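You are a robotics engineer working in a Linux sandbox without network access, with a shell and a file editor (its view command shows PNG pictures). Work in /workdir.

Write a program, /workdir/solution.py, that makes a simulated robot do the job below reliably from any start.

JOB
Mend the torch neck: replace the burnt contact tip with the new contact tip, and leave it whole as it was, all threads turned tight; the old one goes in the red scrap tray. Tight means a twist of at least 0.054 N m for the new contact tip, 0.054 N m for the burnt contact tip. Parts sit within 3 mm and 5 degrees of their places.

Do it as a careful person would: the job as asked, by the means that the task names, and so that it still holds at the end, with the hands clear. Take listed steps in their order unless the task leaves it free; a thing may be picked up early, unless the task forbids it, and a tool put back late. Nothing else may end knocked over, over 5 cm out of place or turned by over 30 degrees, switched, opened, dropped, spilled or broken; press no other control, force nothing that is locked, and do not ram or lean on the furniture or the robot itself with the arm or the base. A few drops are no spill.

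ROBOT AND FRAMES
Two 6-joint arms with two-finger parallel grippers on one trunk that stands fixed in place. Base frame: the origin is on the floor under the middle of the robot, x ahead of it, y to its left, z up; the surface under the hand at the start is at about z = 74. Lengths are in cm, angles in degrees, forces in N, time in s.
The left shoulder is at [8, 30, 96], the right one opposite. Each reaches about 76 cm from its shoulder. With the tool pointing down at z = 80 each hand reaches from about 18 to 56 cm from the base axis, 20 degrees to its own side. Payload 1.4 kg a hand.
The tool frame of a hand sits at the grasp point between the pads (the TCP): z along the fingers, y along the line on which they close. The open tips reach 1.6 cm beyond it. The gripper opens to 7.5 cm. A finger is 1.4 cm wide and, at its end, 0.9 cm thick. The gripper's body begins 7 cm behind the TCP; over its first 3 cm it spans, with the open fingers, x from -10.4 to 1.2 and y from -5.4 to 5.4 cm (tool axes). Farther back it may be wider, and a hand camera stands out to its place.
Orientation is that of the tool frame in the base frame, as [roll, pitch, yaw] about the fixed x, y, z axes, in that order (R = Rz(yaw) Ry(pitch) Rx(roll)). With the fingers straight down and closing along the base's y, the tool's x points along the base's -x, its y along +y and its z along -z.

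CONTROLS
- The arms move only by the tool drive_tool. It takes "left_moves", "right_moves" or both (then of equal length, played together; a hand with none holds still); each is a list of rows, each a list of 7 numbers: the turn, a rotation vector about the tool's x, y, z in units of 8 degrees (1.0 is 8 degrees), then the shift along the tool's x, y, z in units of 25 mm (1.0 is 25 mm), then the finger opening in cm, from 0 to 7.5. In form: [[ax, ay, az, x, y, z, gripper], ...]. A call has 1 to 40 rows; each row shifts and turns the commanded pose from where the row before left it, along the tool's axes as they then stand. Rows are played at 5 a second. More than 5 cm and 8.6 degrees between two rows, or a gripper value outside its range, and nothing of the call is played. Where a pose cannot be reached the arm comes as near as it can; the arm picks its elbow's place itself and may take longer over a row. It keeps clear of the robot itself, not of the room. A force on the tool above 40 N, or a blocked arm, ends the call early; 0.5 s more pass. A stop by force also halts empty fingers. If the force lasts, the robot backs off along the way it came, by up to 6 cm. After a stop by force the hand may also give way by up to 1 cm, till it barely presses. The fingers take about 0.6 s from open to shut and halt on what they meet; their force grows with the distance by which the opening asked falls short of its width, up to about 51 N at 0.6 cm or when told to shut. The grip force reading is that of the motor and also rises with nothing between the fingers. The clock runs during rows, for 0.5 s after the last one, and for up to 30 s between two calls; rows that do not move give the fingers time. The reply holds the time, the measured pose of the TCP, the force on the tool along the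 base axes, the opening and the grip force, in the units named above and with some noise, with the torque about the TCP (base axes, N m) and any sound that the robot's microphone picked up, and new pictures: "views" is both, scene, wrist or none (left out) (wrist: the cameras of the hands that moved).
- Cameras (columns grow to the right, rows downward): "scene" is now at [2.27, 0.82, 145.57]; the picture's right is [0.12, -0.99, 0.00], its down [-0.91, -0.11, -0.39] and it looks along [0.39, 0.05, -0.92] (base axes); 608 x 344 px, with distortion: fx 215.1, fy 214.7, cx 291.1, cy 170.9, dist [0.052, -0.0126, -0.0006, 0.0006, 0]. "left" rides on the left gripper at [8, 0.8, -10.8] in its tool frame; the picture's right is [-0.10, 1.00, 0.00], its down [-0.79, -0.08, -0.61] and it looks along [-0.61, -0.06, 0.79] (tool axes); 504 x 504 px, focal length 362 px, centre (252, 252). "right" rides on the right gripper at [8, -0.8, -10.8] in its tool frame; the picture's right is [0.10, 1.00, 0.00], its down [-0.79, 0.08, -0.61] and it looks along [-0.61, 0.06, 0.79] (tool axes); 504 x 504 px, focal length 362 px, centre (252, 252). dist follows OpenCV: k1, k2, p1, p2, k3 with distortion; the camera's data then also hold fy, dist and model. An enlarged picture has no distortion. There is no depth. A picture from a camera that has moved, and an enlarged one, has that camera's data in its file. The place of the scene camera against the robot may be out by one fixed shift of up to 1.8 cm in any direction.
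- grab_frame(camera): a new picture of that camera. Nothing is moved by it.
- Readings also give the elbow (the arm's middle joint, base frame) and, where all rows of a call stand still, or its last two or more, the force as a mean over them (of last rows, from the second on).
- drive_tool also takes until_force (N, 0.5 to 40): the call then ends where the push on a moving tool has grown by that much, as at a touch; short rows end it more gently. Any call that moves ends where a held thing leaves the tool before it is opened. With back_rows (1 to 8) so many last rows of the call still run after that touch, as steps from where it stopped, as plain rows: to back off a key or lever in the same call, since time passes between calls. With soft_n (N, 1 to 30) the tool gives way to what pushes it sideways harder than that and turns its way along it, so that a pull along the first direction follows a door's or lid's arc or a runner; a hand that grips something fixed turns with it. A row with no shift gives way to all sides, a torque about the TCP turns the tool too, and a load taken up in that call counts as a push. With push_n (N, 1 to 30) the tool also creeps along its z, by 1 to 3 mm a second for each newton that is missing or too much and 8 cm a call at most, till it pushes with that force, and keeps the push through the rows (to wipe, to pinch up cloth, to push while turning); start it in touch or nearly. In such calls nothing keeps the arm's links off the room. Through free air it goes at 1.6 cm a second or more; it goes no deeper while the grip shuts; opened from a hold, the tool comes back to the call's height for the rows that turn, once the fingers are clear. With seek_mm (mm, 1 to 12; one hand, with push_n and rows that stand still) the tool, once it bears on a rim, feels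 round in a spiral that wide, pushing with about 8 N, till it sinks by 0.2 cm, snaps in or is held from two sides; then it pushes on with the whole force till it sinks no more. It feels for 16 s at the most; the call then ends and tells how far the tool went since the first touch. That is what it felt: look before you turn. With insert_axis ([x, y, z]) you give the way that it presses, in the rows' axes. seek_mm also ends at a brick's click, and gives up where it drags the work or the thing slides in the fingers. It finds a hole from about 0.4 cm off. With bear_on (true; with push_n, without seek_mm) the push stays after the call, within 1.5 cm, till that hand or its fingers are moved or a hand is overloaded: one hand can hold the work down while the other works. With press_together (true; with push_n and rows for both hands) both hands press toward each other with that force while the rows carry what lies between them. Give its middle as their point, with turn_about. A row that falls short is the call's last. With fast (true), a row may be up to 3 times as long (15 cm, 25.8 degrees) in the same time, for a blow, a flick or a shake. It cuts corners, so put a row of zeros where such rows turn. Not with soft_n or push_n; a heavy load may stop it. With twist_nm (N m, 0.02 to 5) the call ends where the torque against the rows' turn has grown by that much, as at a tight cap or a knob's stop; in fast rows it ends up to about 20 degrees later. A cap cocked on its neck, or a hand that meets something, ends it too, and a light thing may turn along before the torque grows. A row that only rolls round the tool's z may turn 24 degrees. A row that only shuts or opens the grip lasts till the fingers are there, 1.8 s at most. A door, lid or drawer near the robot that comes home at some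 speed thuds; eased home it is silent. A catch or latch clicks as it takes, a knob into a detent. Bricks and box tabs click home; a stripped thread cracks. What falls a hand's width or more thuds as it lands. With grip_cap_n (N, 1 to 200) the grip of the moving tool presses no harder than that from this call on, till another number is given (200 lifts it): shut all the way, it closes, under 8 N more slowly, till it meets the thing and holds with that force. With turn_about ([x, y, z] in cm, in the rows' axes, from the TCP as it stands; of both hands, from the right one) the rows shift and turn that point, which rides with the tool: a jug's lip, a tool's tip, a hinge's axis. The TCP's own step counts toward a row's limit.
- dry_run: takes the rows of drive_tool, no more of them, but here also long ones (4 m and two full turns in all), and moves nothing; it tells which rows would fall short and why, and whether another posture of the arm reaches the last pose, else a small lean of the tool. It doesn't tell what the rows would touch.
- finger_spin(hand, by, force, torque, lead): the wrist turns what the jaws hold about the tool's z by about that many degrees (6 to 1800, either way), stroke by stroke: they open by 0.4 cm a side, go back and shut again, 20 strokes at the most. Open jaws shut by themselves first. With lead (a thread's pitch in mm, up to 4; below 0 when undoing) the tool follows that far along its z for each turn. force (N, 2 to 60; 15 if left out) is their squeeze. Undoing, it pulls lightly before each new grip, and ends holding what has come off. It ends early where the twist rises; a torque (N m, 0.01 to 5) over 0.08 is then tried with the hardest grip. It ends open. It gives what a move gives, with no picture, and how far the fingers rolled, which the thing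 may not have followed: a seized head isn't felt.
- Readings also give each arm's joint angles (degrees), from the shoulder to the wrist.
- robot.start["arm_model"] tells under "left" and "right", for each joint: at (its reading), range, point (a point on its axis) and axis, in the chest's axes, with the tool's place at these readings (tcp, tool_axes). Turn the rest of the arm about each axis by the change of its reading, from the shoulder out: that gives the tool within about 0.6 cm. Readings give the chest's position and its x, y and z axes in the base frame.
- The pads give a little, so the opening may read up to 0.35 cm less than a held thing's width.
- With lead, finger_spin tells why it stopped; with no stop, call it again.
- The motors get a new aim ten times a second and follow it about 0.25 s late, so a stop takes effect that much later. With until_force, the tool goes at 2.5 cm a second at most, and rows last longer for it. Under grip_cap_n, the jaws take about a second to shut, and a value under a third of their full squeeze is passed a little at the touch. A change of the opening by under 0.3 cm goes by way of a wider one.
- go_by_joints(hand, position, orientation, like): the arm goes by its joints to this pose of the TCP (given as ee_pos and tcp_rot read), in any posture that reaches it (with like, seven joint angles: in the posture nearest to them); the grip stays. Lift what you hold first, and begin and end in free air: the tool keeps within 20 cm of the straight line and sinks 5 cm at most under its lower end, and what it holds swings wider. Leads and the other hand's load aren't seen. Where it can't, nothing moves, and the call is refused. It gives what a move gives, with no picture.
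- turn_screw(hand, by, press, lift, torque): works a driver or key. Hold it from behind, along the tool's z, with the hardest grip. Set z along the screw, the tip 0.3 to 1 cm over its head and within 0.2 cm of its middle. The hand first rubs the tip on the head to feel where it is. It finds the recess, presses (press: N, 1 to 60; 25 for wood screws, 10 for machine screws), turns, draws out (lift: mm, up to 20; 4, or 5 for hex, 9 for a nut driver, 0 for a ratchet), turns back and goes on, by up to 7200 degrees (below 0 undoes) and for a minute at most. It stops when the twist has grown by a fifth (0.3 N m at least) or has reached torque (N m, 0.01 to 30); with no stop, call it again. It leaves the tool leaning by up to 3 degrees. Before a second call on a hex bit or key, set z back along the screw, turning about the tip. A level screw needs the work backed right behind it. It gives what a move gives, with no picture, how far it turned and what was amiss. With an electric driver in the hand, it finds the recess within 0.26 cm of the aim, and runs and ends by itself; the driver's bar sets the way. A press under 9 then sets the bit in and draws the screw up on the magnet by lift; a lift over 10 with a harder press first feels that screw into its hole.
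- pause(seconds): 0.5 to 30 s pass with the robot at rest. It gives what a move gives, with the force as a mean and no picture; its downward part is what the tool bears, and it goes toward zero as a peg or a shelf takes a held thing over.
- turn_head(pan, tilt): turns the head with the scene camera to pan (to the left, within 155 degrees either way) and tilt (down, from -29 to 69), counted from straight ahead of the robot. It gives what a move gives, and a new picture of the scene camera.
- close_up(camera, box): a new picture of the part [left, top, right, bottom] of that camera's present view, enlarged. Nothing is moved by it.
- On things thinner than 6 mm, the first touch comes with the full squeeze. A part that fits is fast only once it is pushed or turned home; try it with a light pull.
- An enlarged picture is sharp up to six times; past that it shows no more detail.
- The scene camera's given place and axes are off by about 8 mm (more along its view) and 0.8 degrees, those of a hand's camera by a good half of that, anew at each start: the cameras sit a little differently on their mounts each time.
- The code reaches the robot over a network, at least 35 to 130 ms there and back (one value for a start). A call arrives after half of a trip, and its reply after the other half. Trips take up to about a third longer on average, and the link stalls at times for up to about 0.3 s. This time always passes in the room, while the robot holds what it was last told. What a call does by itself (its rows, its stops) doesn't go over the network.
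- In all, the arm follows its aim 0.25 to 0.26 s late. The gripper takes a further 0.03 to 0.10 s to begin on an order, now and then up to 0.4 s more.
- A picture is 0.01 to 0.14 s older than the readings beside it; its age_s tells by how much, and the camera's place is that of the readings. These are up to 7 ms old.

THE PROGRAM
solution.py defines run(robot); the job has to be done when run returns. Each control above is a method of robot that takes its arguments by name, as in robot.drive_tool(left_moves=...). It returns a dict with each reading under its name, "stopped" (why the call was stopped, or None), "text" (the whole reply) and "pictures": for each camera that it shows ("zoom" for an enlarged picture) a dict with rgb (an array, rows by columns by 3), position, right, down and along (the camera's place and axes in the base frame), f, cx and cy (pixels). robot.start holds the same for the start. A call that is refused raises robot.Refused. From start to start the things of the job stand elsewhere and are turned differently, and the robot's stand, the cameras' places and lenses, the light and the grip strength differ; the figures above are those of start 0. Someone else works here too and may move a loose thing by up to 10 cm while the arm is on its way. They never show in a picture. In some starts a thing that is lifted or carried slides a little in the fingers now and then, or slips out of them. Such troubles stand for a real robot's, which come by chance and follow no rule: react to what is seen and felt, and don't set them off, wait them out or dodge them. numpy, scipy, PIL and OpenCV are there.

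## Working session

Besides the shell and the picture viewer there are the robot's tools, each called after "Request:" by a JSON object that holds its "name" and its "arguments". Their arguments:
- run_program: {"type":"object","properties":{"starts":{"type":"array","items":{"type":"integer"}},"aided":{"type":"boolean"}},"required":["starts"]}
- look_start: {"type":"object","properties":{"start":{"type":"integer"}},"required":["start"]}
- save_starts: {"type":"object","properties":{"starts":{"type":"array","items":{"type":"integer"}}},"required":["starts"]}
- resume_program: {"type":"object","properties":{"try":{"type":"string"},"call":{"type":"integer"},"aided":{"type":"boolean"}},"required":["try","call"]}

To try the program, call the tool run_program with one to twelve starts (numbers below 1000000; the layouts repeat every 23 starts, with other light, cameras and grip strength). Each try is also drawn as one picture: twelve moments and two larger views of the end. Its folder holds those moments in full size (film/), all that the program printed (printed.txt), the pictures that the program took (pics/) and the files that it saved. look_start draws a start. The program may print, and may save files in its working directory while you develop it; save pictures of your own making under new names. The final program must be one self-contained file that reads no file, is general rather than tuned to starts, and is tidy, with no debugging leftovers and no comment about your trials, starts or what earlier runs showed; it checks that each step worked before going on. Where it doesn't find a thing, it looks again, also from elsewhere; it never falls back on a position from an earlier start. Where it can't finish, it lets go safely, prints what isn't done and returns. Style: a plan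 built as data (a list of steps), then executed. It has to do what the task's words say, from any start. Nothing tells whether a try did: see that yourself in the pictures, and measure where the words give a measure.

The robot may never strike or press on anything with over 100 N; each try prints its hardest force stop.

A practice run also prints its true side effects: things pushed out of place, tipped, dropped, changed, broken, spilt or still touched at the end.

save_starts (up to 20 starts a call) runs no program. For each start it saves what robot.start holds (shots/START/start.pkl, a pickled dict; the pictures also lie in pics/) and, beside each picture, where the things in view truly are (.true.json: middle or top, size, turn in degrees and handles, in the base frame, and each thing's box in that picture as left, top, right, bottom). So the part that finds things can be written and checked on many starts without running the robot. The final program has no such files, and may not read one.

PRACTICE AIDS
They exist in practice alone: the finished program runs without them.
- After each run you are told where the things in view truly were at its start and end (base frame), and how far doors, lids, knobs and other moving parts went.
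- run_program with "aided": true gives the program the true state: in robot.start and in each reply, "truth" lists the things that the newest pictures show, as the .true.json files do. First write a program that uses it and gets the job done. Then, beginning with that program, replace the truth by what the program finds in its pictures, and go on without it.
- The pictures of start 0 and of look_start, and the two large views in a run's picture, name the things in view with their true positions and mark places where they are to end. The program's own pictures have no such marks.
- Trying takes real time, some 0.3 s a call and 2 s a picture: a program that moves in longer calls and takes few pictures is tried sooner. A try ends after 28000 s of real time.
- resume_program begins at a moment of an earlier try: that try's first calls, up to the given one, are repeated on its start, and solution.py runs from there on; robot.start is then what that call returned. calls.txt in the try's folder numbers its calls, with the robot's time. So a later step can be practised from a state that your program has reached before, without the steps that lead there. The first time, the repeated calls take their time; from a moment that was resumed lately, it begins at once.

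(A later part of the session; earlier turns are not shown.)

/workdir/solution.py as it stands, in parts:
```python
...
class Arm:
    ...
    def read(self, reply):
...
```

View /workdir/tmp/m.png

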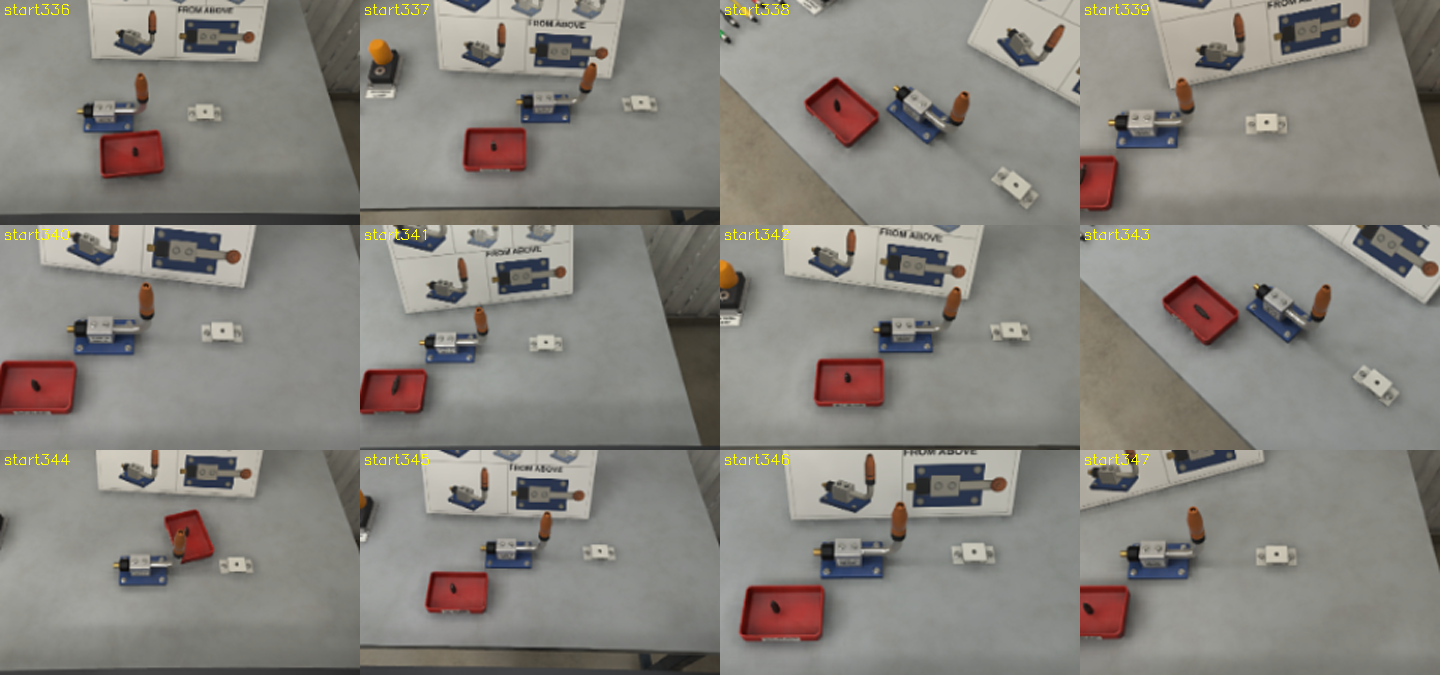

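Request:
{"name": "run_program", "arguments": {"starts": [348,349,350,351,352,353,354,355,356,357,358,359]}}

```text
start 348: the program ran to its end; ended at 828 s after 415 calls; force stops 0; side effects: none; picture: runs/066_start348/film.png
truly, at the start (base frame, cm): new contact tip middle [62.4, 7.8, 76.1], turned -151.0 degrees; gas nozzle middle [44.9, 7.0, 87.9], turned -90.0 degrees; red scrap tray top [36.6, 4.9, 74.4], turned 49.0 degrees; red scrap tray middle [36.6, 4.9, 75.4], turned -131.0 degrees
truly, at the end (base frame, cm): new contact tip middle [44.9, 7.0, 88.9], turned -143.0 degrees; gas nozzle middle [44.9, 7.0, 87.9], turned -90.0 degrees; burnt contact tip middle [37.0, 3.9, 76.5], turned -61.0 degrees; red scrap tray top [36.6, 4.9, 74.4], turned 49.0 degrees; green plug middle [29.2, 59.7, 74.7], turned 0.0 degrees; yellow plug middle [37.0, 60.5, 74.7], turned 0.0 degrees; black plug middle [33.1, 62.1, 74.7], turned 0.0 degrees; blue plug middle [44.8, 60.1, 74.7], turned 0.0 degrees; red plug middle [40.9, 62.7, 74.7], turned 0.0 degrees; red scrap tray middle [36.6, 4.9, 75.4], turned -131.0 degrees
Done: the new tip is tight, the nozzle is on, and the burnt tip is in the scrap tray.

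start 349: the program ran to its end; ended at 826 s after 421 calls; force stops 0; side effects: none; picture: runs/066_start349/film.png
truly, at the start (base frame, cm): new contact tip middle [51.0, 7.6, 76.1], turned 132.0 degrees; gas nozzle middle [48.0, 1.3, 87.9], turned -45.0 degrees; red scrap tray top [48.2, -10.9, 74.4], turned 83.0 degrees; leaflet middle [62.7, 32.5, 87.3], turned -35.0 degrees; red scrap tray middle [48.2, -10.9, 75.4], turned -97.0 degrees
truly, at the end (base frame, cm): new contact tip middle [48.0, 1.3, 88.9], turned -113.0 degrees; gas nozzle middle [48.0, 1.4, 87.9], turned -48.0 degrees; burnt contact tip middle [49.0, -11.9, 76.5], turned -5.0 degrees; red scrap tray top [48.2, -10.9, 74.4], turned 83.0 degrees; leaflet middle [62.7, 32.5, 87.3], turned -35.0 degrees; red scrap tray middle [48.2, -10.9, 75.4], turned -97.0 degrees
Done: the new tip is tight, the nozzle is on, and the burnt tip is in the scrap tray.

start 350: the program ran to its end; ended at 874 s after 458 calls; force stops 0; side effects: none; picture: runs/066_start350/film.png
truly, at the start (base frame, cm): new contact tip middle [29.3, -9.8, 76.1], turned 148.0 degrees; gas nozzle middle [44.9, -3.0, 87.9], turned -90.0 degrees; red scrap tray top [34.4, 16.0, 74.4], turned 90.0 degrees; red scrap tray middle [34.4, 16.0, 75.4], turned -90.0 degrees; yellow plug middle [37.0, 50.5, 74.7], turned 0.0 degrees; blue plug middle [44.8, 50.1, 74.7], turned 0.0 degrees; green plug middle [29.2, 49.7, 74.7], turned 0.0 degrees; red plug middle [40.9, 52.7, 74.7], turned 0.0 degrees; black plug middle [33.1, 52.1, 74.7], turned 0.0 degrees; leaflet middle [74.5, -5.0, 87.3], turned -79.0 degrees
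truly, at the end (base frame, cm): new contact tip middle [44.9, -3.0, 88.9], turned -162.0 degrees; gas nozzle middle [44.9, -3.0, 87.9], turned -98.0 degrees; burnt contact tip middle [35.1, 17.3, 76.5], turned -14.0 degrees; red scrap tray top [34.4, 16.0, 74.4], turned 90.0 degrees; green plug middle [29.2, 49.7, 74.7], turned 0.0 degrees; black plug middle [33.1, 52.1, 74.7], turned 0.0 degrees; yellow plug middle [37.0, 50.5, 74.7], turned 0.0 degrees; red plug middle [40.9, 52.7, 74.7], turned 0.0 degrees; blue plug middle [44.8, 50.1, 74.7], turned 0.0 degrees; red scrap tray middle [34.4, 16.0, 75.4], turned -90.0 degrees
Done: the new tip is tight, the nozzle is on, and the burnt tip is in the scrap tray.

start 351: the program ran to its end; ended at 775 s after 397 calls; force stops 0; side effects: none; picture: runs/066_start351/film.png
truly, at the start (base frame, cm): new contact tip middle [49.4, -21.4, 76.1], turned 2.0 degrees; gas nozzle middle [44.9, -13.0, 87.9], turned -90.0 degrees; red scrap tray top [34.4, 6.0, 74.4], turned 90.0 degrees; yellow plug middle [37.0, 40.5, 74.7], turned 0.0 degrees; blue plug middle [44.8, 40.1, 74.7], turned 0.0 degrees; red plug middle [40.9, 42.7, 74.7], turned 0.0 degrees; black plug middle [33.1, 42.1, 74.7], turned 0.0 degrees; green plug middle [29.2, 39.7, 74.7], turned 0.0 degrees; red scrap tray middle [34.4, 6.0, 75.4], turned -90.0 degrees; leaflet middle [74.3, -3.8, 87.3], turned -74.0 degrees
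truly, at the end (base frame, cm): new contact tip middle [44.9, -13.0, 88.9], turned 78.0 degrees; gas nozzle middle [44.9, -13.0, 87.9], turned -20.0 degrees; burnt contact tip middle [34.8, 6.8, 76.5], turned -120.0 degrees; red scrap tray top [34.4, 6.0, 74.4], turned 90.0 degrees; green plug middle [29.2, 39.7, 74.7], turned 0.0 degrees; black plug middle [33.1, 42.1, 74.7], turned 0.0 degrees; yellow plug middle [37.0, 40.5, 74.7], turned 0.0 degrees; red plug middle [40.9, 42.7, 74.7], turned 0.0 degrees; blue plug middle [44.8, 40.1, 74.7], turned 0.0 degrees; red scrap tray middle [34.4, 6.0, 75.4], turned -90.0 degrees
Done: the new tip is tight, the nozzle is on, and the burnt tip is in the scrap tray.

start 352: the program ran to its end; ended at 767 s after 391 calls; force stops 0; side effects: none; picture: runs/066_start352/film.png
truly, at the start (base frame, cm): new contact tip middle [50.1, -2.1, 76.1], turned -72.0 degrees; gas nozzle middle [39.9, -3.0, 87.9], turned -90.0 degrees; red scrap tray top [29.4, 16.0, 74.4], turned 90.0 degrees; red scrap tray middle [29.4, 16.0, 75.4], turned -90.0 degrees; blue plug middle [39.8, 50.1, 74.7], turned 0.0 degrees; yellow plug middle [32.0, 50.5, 74.7], turned 0.0 degrees; red plug middle [35.9, 52.7, 74.7], turned 0.0 degrees; leaflet middle [63.2, -3.0, 87.3], turned -89.0 degrees
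truly, at the end (base frame, cm): new contact tip middle [39.9, -3.0, 88.9], turned -17.0 degrees; gas nozzle middle [39.8, -3.0, 87.9], turned -90.0 degrees; burnt contact tip middle [29.8, 16.8, 76.5], turned -8.0 degrees; red scrap tray top [29.4, 16.0, 74.4], turned 90.0 degrees; yellow plug middle [32.0, 50.5, 74.7], turned 0.0 degrees; green plug middle [24.2, 49.7, 74.7], turned 0.0 degrees; black plug middle [28.1, 52.1, 74.7], turned 0.0 degrees; red plug middle [35.9, 52.7, 74.7], turned 0.0 degrees; blue plug middle [39.8, 50.1, 74.7], turned 0.0 degrees; red scrap tray middle [29.4, 16.0, 75.4], turned -90.0 degrees
Done: the new tip is tight, the nozzle is on, and the burnt tip is in the scrap tray.

start 353: the program ran to its end; ended at 841 s after 455 calls; force stops 0; side effects: none; picture: runs/066_start353/film.png
truly, at the start (base frame, cm): new contact tip middle [38.5, -1.2, 76.1], turned 35.0 degrees; gas nozzle middle [39.9, 2.0, 87.9], turned -90.0 degrees; red scrap tray top [29.4, 21.0, 74.4], turned 90.0 degrees; red scrap tray middle [29.4, 21.0, 75.4], turned -90.0 degrees; leaflet middle [67.0, 3.0, 87.3], turned -71.0 degrees
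truly, at the end (base frame, cm): new contact tip middle [39.9, 2.0, 88.9], turned 67.0 degrees; gas nozzle middle [39.8, 2.0, 87.9], turned -87.0 degrees; burnt contact tip middle [29.2, 21.1, 76.5], turned -29.0 degrees; red scrap tray top [29.4, 21.0, 74.4], turned 90.0 degrees; green plug middle [24.2, 54.7, 74.7], turned 0.0 degrees; yellow plug middle [32.0, 55.5, 74.7], turned 0.0 degrees; black plug middle [28.1, 57.1, 74.7], turned 0.0 degrees; blue plug middle [39.8, 55.1, 74.7], turned 0.0 degrees; red scrap tray middle [29.4, 21.0, 75.4], turned -90.0 degrees; red plug middle [35.9, 57.7, 74.7], turned 0.0 degrees
Done: the new tip is tight, the nozzle is on, and the burnt tip is in the scrap tray.

start 354: the program ran to its end; ended at 981 s after 514 calls; force stops 0; side effects: none; picture: runs/066_start354/film.png
truly, at the start (base frame, cm): gas nozzle middle [44.9, -3.0, 87.9], turned -90.0 degrees; red scrap tray top [34.4, 16.0, 74.4], turned 90.0 degrees; red scrap tray middle [34.4, 16.0, 75.4], turned -90.0 degrees; yellow plug middle [37.0, 50.5, 74.7], turned 0.0 degrees; blue plug middle [44.8, 50.1, 74.7], turned 0.0 degrees; green plug middle [29.2, 49.7, 74.7], turned 0.0 degrees; red plug middle [40.9, 52.7, 74.7], turned 0.0 degrees; black plug middle [33.1, 52.1, 74.7], turned 0.0 degrees; leaflet middle [73.2, -12.7, 87.3], turned -96.0 degrees
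truly, at the end (base frame, cm): new contact tip middle [44.9, -3.0, 88.9], turned 91.0 degrees; gas nozzle middle [44.9, -3.0, 87.9], turned -92.0 degrees; burnt contact tip middle [35.1, 15.5, 75.0], turned -116.0 degrees; red scrap tray top [34.4, 16.0, 74.4], turned 90.0 degrees; green plug middle [29.2, 49.7, 74.7], turned 0.0 degrees; black plug middle [33.1, 52.1, 74.7], turned 0.0 degrees; yellow plug middle [37.0, 50.5, 74.7], turned 0.0 degrees; red plug middle [40.9, 52.7, 74.7], turned 0.0 degrees; blue plug middle [44.8, 50.1, 74.7], turned 0.0 degrees; red scrap tray middle [34.4, 16.0, 75.4], turned -90.0 degrees
Trouble: the right arm stopped: stopped in row 11 (right hand): the held thing left the tool; the commanded pose is now the measured one
Trouble: there is no way to grip the burnt tip where it is
Done: the new tip is tight, the nozzle is on, and the burnt tip is in the scrap tray.

start 355: the program ran to its end; ended at 1022 s after 527 calls; force stops 0; side effects: none; picture: runs/066_start355/film.png
truly, at the start (base frame, cm): new contact tip middle [40.4, -13.8, 76.1], turned -81.0 degrees; gas nozzle middle [43.8, -12.7, 87.9], turned -135.0 degrees; red scrap tray top [49.8, 8.2, 74.4], turned 45.0 degrees; leaflet middle [61.4, -24.8, 87.3], turned -119.0 degrees; red scrap tray middle [49.8, 8.2, 75.4], turned -135.0 degrees; green plug middle [69.9, 35.6, 74.7], turned -45.0 degrees; black plug middle [74.4, 34.6, 74.7], turned -45.0 degrees; yellow plug middle [76.0, 30.7, 74.7], turned -45.0 degrees; red plug middle [80.3, 29.5, 74.7], turned -45.0 degrees; blue plug middle [81.2, 24.9, 74.7], turned -45.0 degrees
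truly, at the end (base frame, cm): new contact tip middle [43.8, -12.7, 88.9], turned -43.0 degrees; gas nozzle middle [43.7, -12.7, 87.9], turned -143.0 degrees; burnt contact tip middle [49.7, 8.2, 75.0], turned -52.0 degrees; red scrap tray top [49.8, 8.2, 74.4], turned 45.0 degrees; leaflet middle [61.4, -24.8, 87.3], turned -119.0 degrees; red scrap tray middle [49.8, 8.2, 75.4], turned -135.0 degrees
Trouble: a place is out of the left arm's reach
Trouble: there is no way to grip the new tip where it is
Done: the new tip is tight, the nozzle is on, and the burnt tip is in the scrap tray.

start 356: the program ran to its end; ended at 946 s after 494 calls; force stops 0; side effects: none; picture: runs/066_start356/film.png
truly, at the start (base frame, cm): new contact tip middle [29.6, -0.5, 76.1], turned -91.0 degrees; gas nozzle middle [34.9, 7.0, 87.9], turned -90.0 degrees; red scrap tray top [24.4, 26.0, 74.4], turned 90.0 degrees; red scrap tray middle [24.4, 26.0, 75.4], turned -90.0 degrees; leaflet middle [65.6, 14.1, 87.3], turned -92.0 degrees; green plug middle [19.2, 59.7, 74.7], turned 0.0 degrees; black plug middle [23.1, 62.1, 74.7], turned 0.0 degrees
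truly, at the end (base frame, cm): new contact tip middle [34.9, 7.0, 88.9], turned -15.0 degrees; gas nozzle middle [34.9, 7.0, 87.9], turned -133.0 degrees; burnt contact tip middle [24.4, 24.5, 75.0], turned -156.0 degrees; red scrap tray top [24.4, 26.0, 74.4], turned 90.0 degrees; red scrap tray middle [24.4, 26.0, 75.4], turned -90.0 degrees; yellow plug middle [27.0, 60.5, 74.7], turned 0.0 degrees; blue plug middle [34.8, 60.1, 74.7], turned 0.0 degrees; green plug middle [19.2, 59.7, 74.7], turned 0.0 degrees; red plug middle [30.9, 62.7, 74.7], turned 0.0 degrees; black plug middle [23.1, 62.1, 74.7], turned 0.0 degrees
Trouble: the left arm stopped: stopped in row 13 (left hand): the held thing left the tool; the commanded pose is now the measured one
Trouble: the left arm stopped: stopped in row 10 (left hand): the held thing left the tool; the commanded pose is now the measured one
Trouble: the nozzle has to be gripped anew
Done: the new tip is tight, the nozzle is on, and the burnt tip is in the scrap tray.

start 357: the program ran to its end; ended at 793 s after 402 calls; force stops 0; side effects: none; picture: runs/066_start357/film.png
truly, at the start (base frame, cm): gas nozzle middle [39.9, -3.0, 87.9], turned -90.0 degrees; red scrap tray top [30.1, -12.9, 74.4], turned -14.0 degrees; red scrap tray middle [30.1, -12.9, 75.4], turned 166.0 degrees; blue plug middle [39.8, 50.1, 74.7], turned 0.0 degrees; yellow plug middle [32.0, 50.5, 74.7], turned 0.0 degrees; red plug middle [35.9, 52.7, 74.7], turned 0.0 degrees; leaflet middle [65.5, -4.0, 87.3], turned -69.0 degrees
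truly, at the end (base frame, cm): new contact tip middle [39.9, -3.0, 88.9], turned -67.0 degrees; gas nozzle middle [39.9, -3.0, 87.9], turned -94.0 degrees; red scrap tray top [30.1, -12.9, 74.4], turned -14.0 degrees; yellow plug middle [32.0, 50.5, 74.7], turned 0.0 degrees; green plug middle [24.2, 49.7, 74.7], turned 0.0 degrees; black plug middle [28.1, 52.1, 74.7], turned 0.0 degrees; blue plug middle [39.8, 50.1, 74.7], turned 0.0 degrees; red plug middle [35.9, 52.7, 74.7], turned 0.0 degrees; red scrap tray middle [30.1, -12.9, 75.4], turned 166.0 degrees
Done: the new tip is tight, the nozzle is on, and the burnt tip is in the scrap tray.

start 358: the program ran to its end; ended at 813 s after 410 calls; force stops 0; side effects: none; picture: runs/066_start358/film.png
truly, at the start (base frame, cm): new contact tip middle [34.3, -21.8, 76.1], turned -3.0 degrees; gas nozzle middle [39.9, -8.0, 87.9], turned -90.0 degrees; red scrap tray top [29.4, 11.0, 74.4], turned 90.0 degrees; blue plug middle [39.8, 45.1, 74.7], turned 0.0 degrees; yellow plug middle [32.0, 45.5, 74.7], turned 0.0 degrees; red plug middle [35.9, 47.7, 74.7], turned 0.0 degrees; black plug middle [28.1, 47.1, 74.7], turned 0.0 degrees; green plug middle [24.2, 44.7, 74.7], turned 0.0 degrees; red scrap tray middle [29.4, 11.0, 75.4], turned -90.0 degrees; leaflet middle [73.9, -1.3, 87.3], turned -97.0 degrees
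truly, at the end (base frame, cm): new contact tip middle [39.9, -8.0, 88.9], turned 79.0 degrees; gas nozzle middle [39.9, -8.0, 87.9], turned -89.0 degrees; red scrap tray top [29.4, 11.0, 74.4], turned 90.0 degrees; yellow plug middle [32.0, 45.5, 74.7], turned 0.0 degrees; green plug middle [24.2, 44.7, 74.7], turned 0.0 degrees; black plug middle [28.1, 47.1, 74.7], turned 0.0 degrees; red plug middle [35.9, 47.7, 74.7], turned 0.0 degrees; blue plug middle [39.8, 45.1, 74.7], turned 0.0 degrees; red scrap tray middle [29.4, 11.0, 75.4], turned -90.0 degrees
Done: the new tip is tight, the nozzle is on, and the burnt tip is in the scrap tray.

start 359: the program ran to its end; ended at 808 s after 407 calls; force stops 0; side effects: none; picture: runs/066_start359/film.png
truly, at the start (base frame, cm): new contact tip middle [38.1, -5.4, 76.1], turned -173.0 degrees; gas nozzle middle [39.9, 2.0, 87.9], turned -90.0 degrees; red scrap tray top [30.6, 4.4, 74.4], turned -84.0 degrees; blue plug middle [39.8, 55.1, 74.7], turned 0.0 degrees; yellow plug middle [32.0, 55.5, 74.7], turned 0.0 degrees; red scrap tray middle [30.6, 4.4, 75.4], turned 96.0 degrees; red plug middle [35.9, 57.7, 74.7], turned 0.0 degrees; leaflet middle [65.9, -5.8, 87.3], turned -92.0 degrees
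truly, at the end (base frame, cm): new contact tip middle [39.9, 2.0, 88.9], turned -88.0 degrees; gas nozzle middle [39.9, 2.0, 87.9], turned -88.0 degrees; burnt contact tip middle [30.6, 3.9, 76.5], turned -59.0 degrees; red scrap tray top [30.6, 4.4, 74.4], turned -84.0 degrees; green plug middle [24.2, 54.7, 74.7], turned 0.0 degrees; yellow plug middle [32.0, 55.5, 74.7], turned 0.0 degrees; black plug middle [28.1, 57.1, 74.7], turned 0.0 degrees; blue plug middle [39.8, 55.1, 74.7], turned 0.0 degrees; red plug middle [35.9, 57.7, 74.7], turned 0.0 degrees; red scrap tray middle [30.6, 4.4, 75.4], turned 96.0 degrees
Done: the new tip is tight, the nozzle is on, and the burnt tip is in the scrap tray.
```

```bash
cd /workdir; python3 - <<'E'
import glob,cv2,numpy as np
out=[]
for d in sorted(glob.glob('runs/066_start*')):
    im=cv2.imread(sorted(glob.glob(d+'/film/*.png'))[-1])
    c=cv2.resize(im[140:300,160:420],None,fx=1.45,fy=1.45,interpolation=cv2.INTER_CUBIC)
    cv2.putText(c,d.split('_')[-1],(3,14),0,0.5,(0,255,255),1);out.append(c)
cv2.imwrite('tmp/m.png',np.vstack([np.hstack(out[i:i+4]) for i in range(0,len(out),4)]))
E
```

```text
(no output)
```

View /workdir/tmp/m.png

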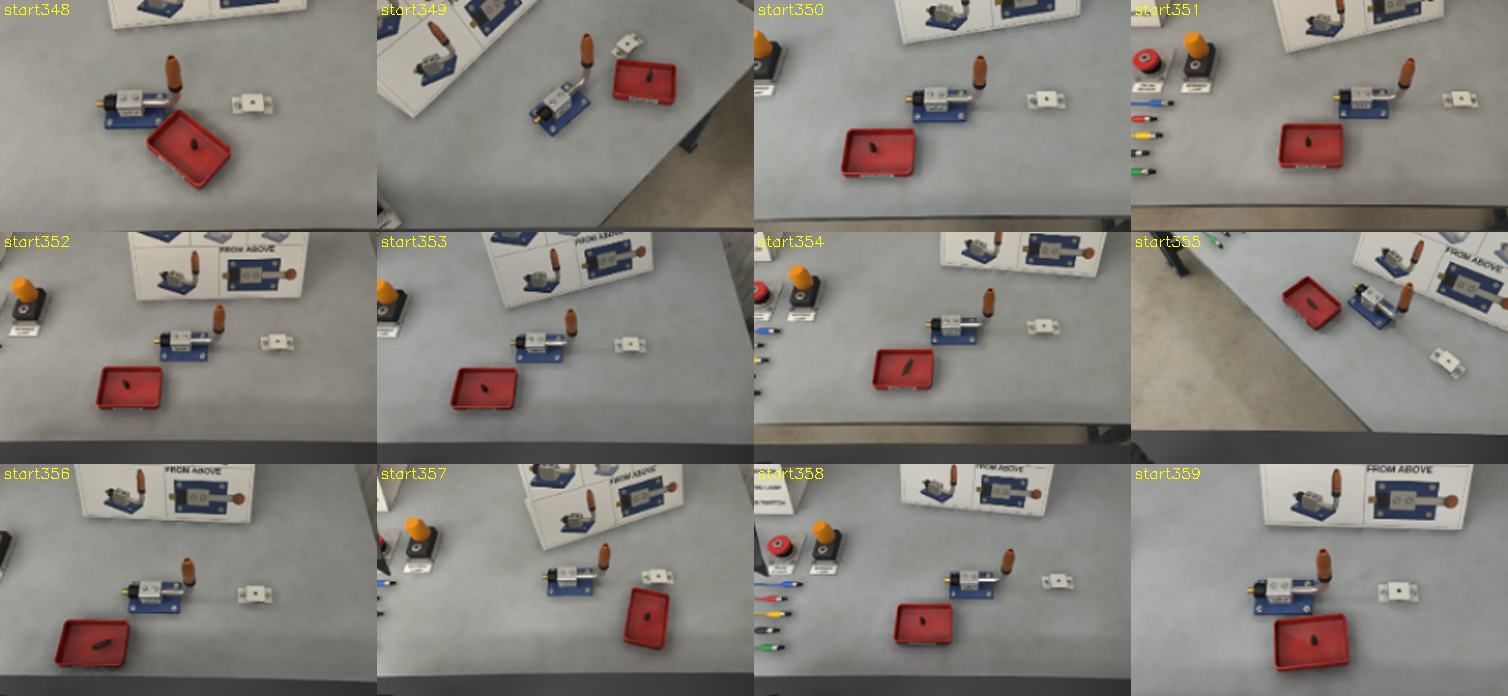

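```bash
cd /workdir; md5sum solution.py bak/final_c13.py runs/065_start336/solution.py runs/066_start359/solution.py; echo "--- imports / files"; grep -nE "^(import|from) |open\(|pickle|\.true|truth|note\(|sleep" solution.py; echo "--- prints"; grep -n "print(" solution.py; echo "--- words"; grep -niE "\b(trial|practice|debug|todo|earlier run|start [0-9]+|hack)\b" solution.py; echo "--- longest line"; awk '{ if (length($0)>m) m=length($0) } END {print m}' solution.py
python3 - <<'E'
import ast,collections
src=open('solution.py').read(); t=ast.parse(src)
loads=collections.Counter(n.id for n in ast.walk(t) if isinstance(n,ast.Name) and isinstance(n.ctx,ast.Load))
attrs=collections.Counter(n.attr for n in ast.walk(t) if isinstance(n,ast.Attribute))
print('unused defs',[n.name for n in ast.walk(t) if isinstance(n,(ast.FunctionDef,ast.ClassDef)) and not loads[n.name] and not attrs[n.name] and not n.name.startswith('__')])
print('unused consts',[x.id for n in t.body if isinstance(n,ast.Assign) for g in n.targets for x in ast.walk(g) if isinstance(x,ast.Name) and not loads[x.id]])
for f in ast.walk(t):
    if isinstance(f,ast.FunctionDef):
        st={n.id for n in ast.walk(f) if isinstance(n,ast.Name) and isinstance(n.ctx,ast.Store)}
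        ld={n.id for n in ast.walk(f) if isinstance(n,ast.Name) and isinstance(n.ctx,ast.Load)}
        if st-ld-{'_'}: print('unused locals',f.name,st-ld-{'_'})
E
echo "--- force stops / troubles"; cat runs/06[56]_start*/printed.txt | cut -c1-110 | sed -E 's/row [0-9]+//; s/(left|right) (arm|hand)/X/g' | sort | uniq -c | sort -rn
```

```text
5875b3764f013ee0551cf6ee4b634ba3  solution.py
5875b3764f013ee0551cf6ee4b634ba3  bak/final_c13.py
5875b3764f013ee0551cf6ee4b634ba3  runs/065_start336/solution.py
5875b3764f013ee0551cf6ee4b634ba3  runs/066_start359/solution.py
--- imports / files
10:import collections
11:import functools
12:import itertools
13:import math
15:import cv2
16:import numpy as np
17:from scipy.ndimage import gaussian_filter1d
18:from scipy.optimize import least_squares
19:from scipy.spatial.transform import Rotation
--- prints
2126:        print("Trouble:", trouble)
2148:        print("Done: the new tip is tight, the nozzle is on, and the burnt tip is in the scrap tray.")
2151:        print("Not done:", "; ".join(step.name for step in PLAN if job.hand is None or not step.done(job)))
--- words
--- longest line
131
unused defs ['run']
unused consts []
--- force stops / troubles
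     24 Done: the new tip is tight, the nozzle is on, and the burnt tip is in the scrap tray.
      4 Trouble: the nozzle has to be gripped anew
      4 Trouble: the X stopped: stopped in  (X): the held thing left the tool; the commanded pose
      2 Trouble: the X stopped: stopped in  (X): the held thing left the tool; the commanded po
      1 Trouble: there is no way to grip the new tip where it is
      1 Trouble: there is no way to grip the burnt tip where it is
      1 Trouble: the nozzle is not where it was
      1 Trouble: the X stopped: stopped in  (X): the held thing left the tool; the commanded pos
      1 Trouble: a place is out of the X's reach
```

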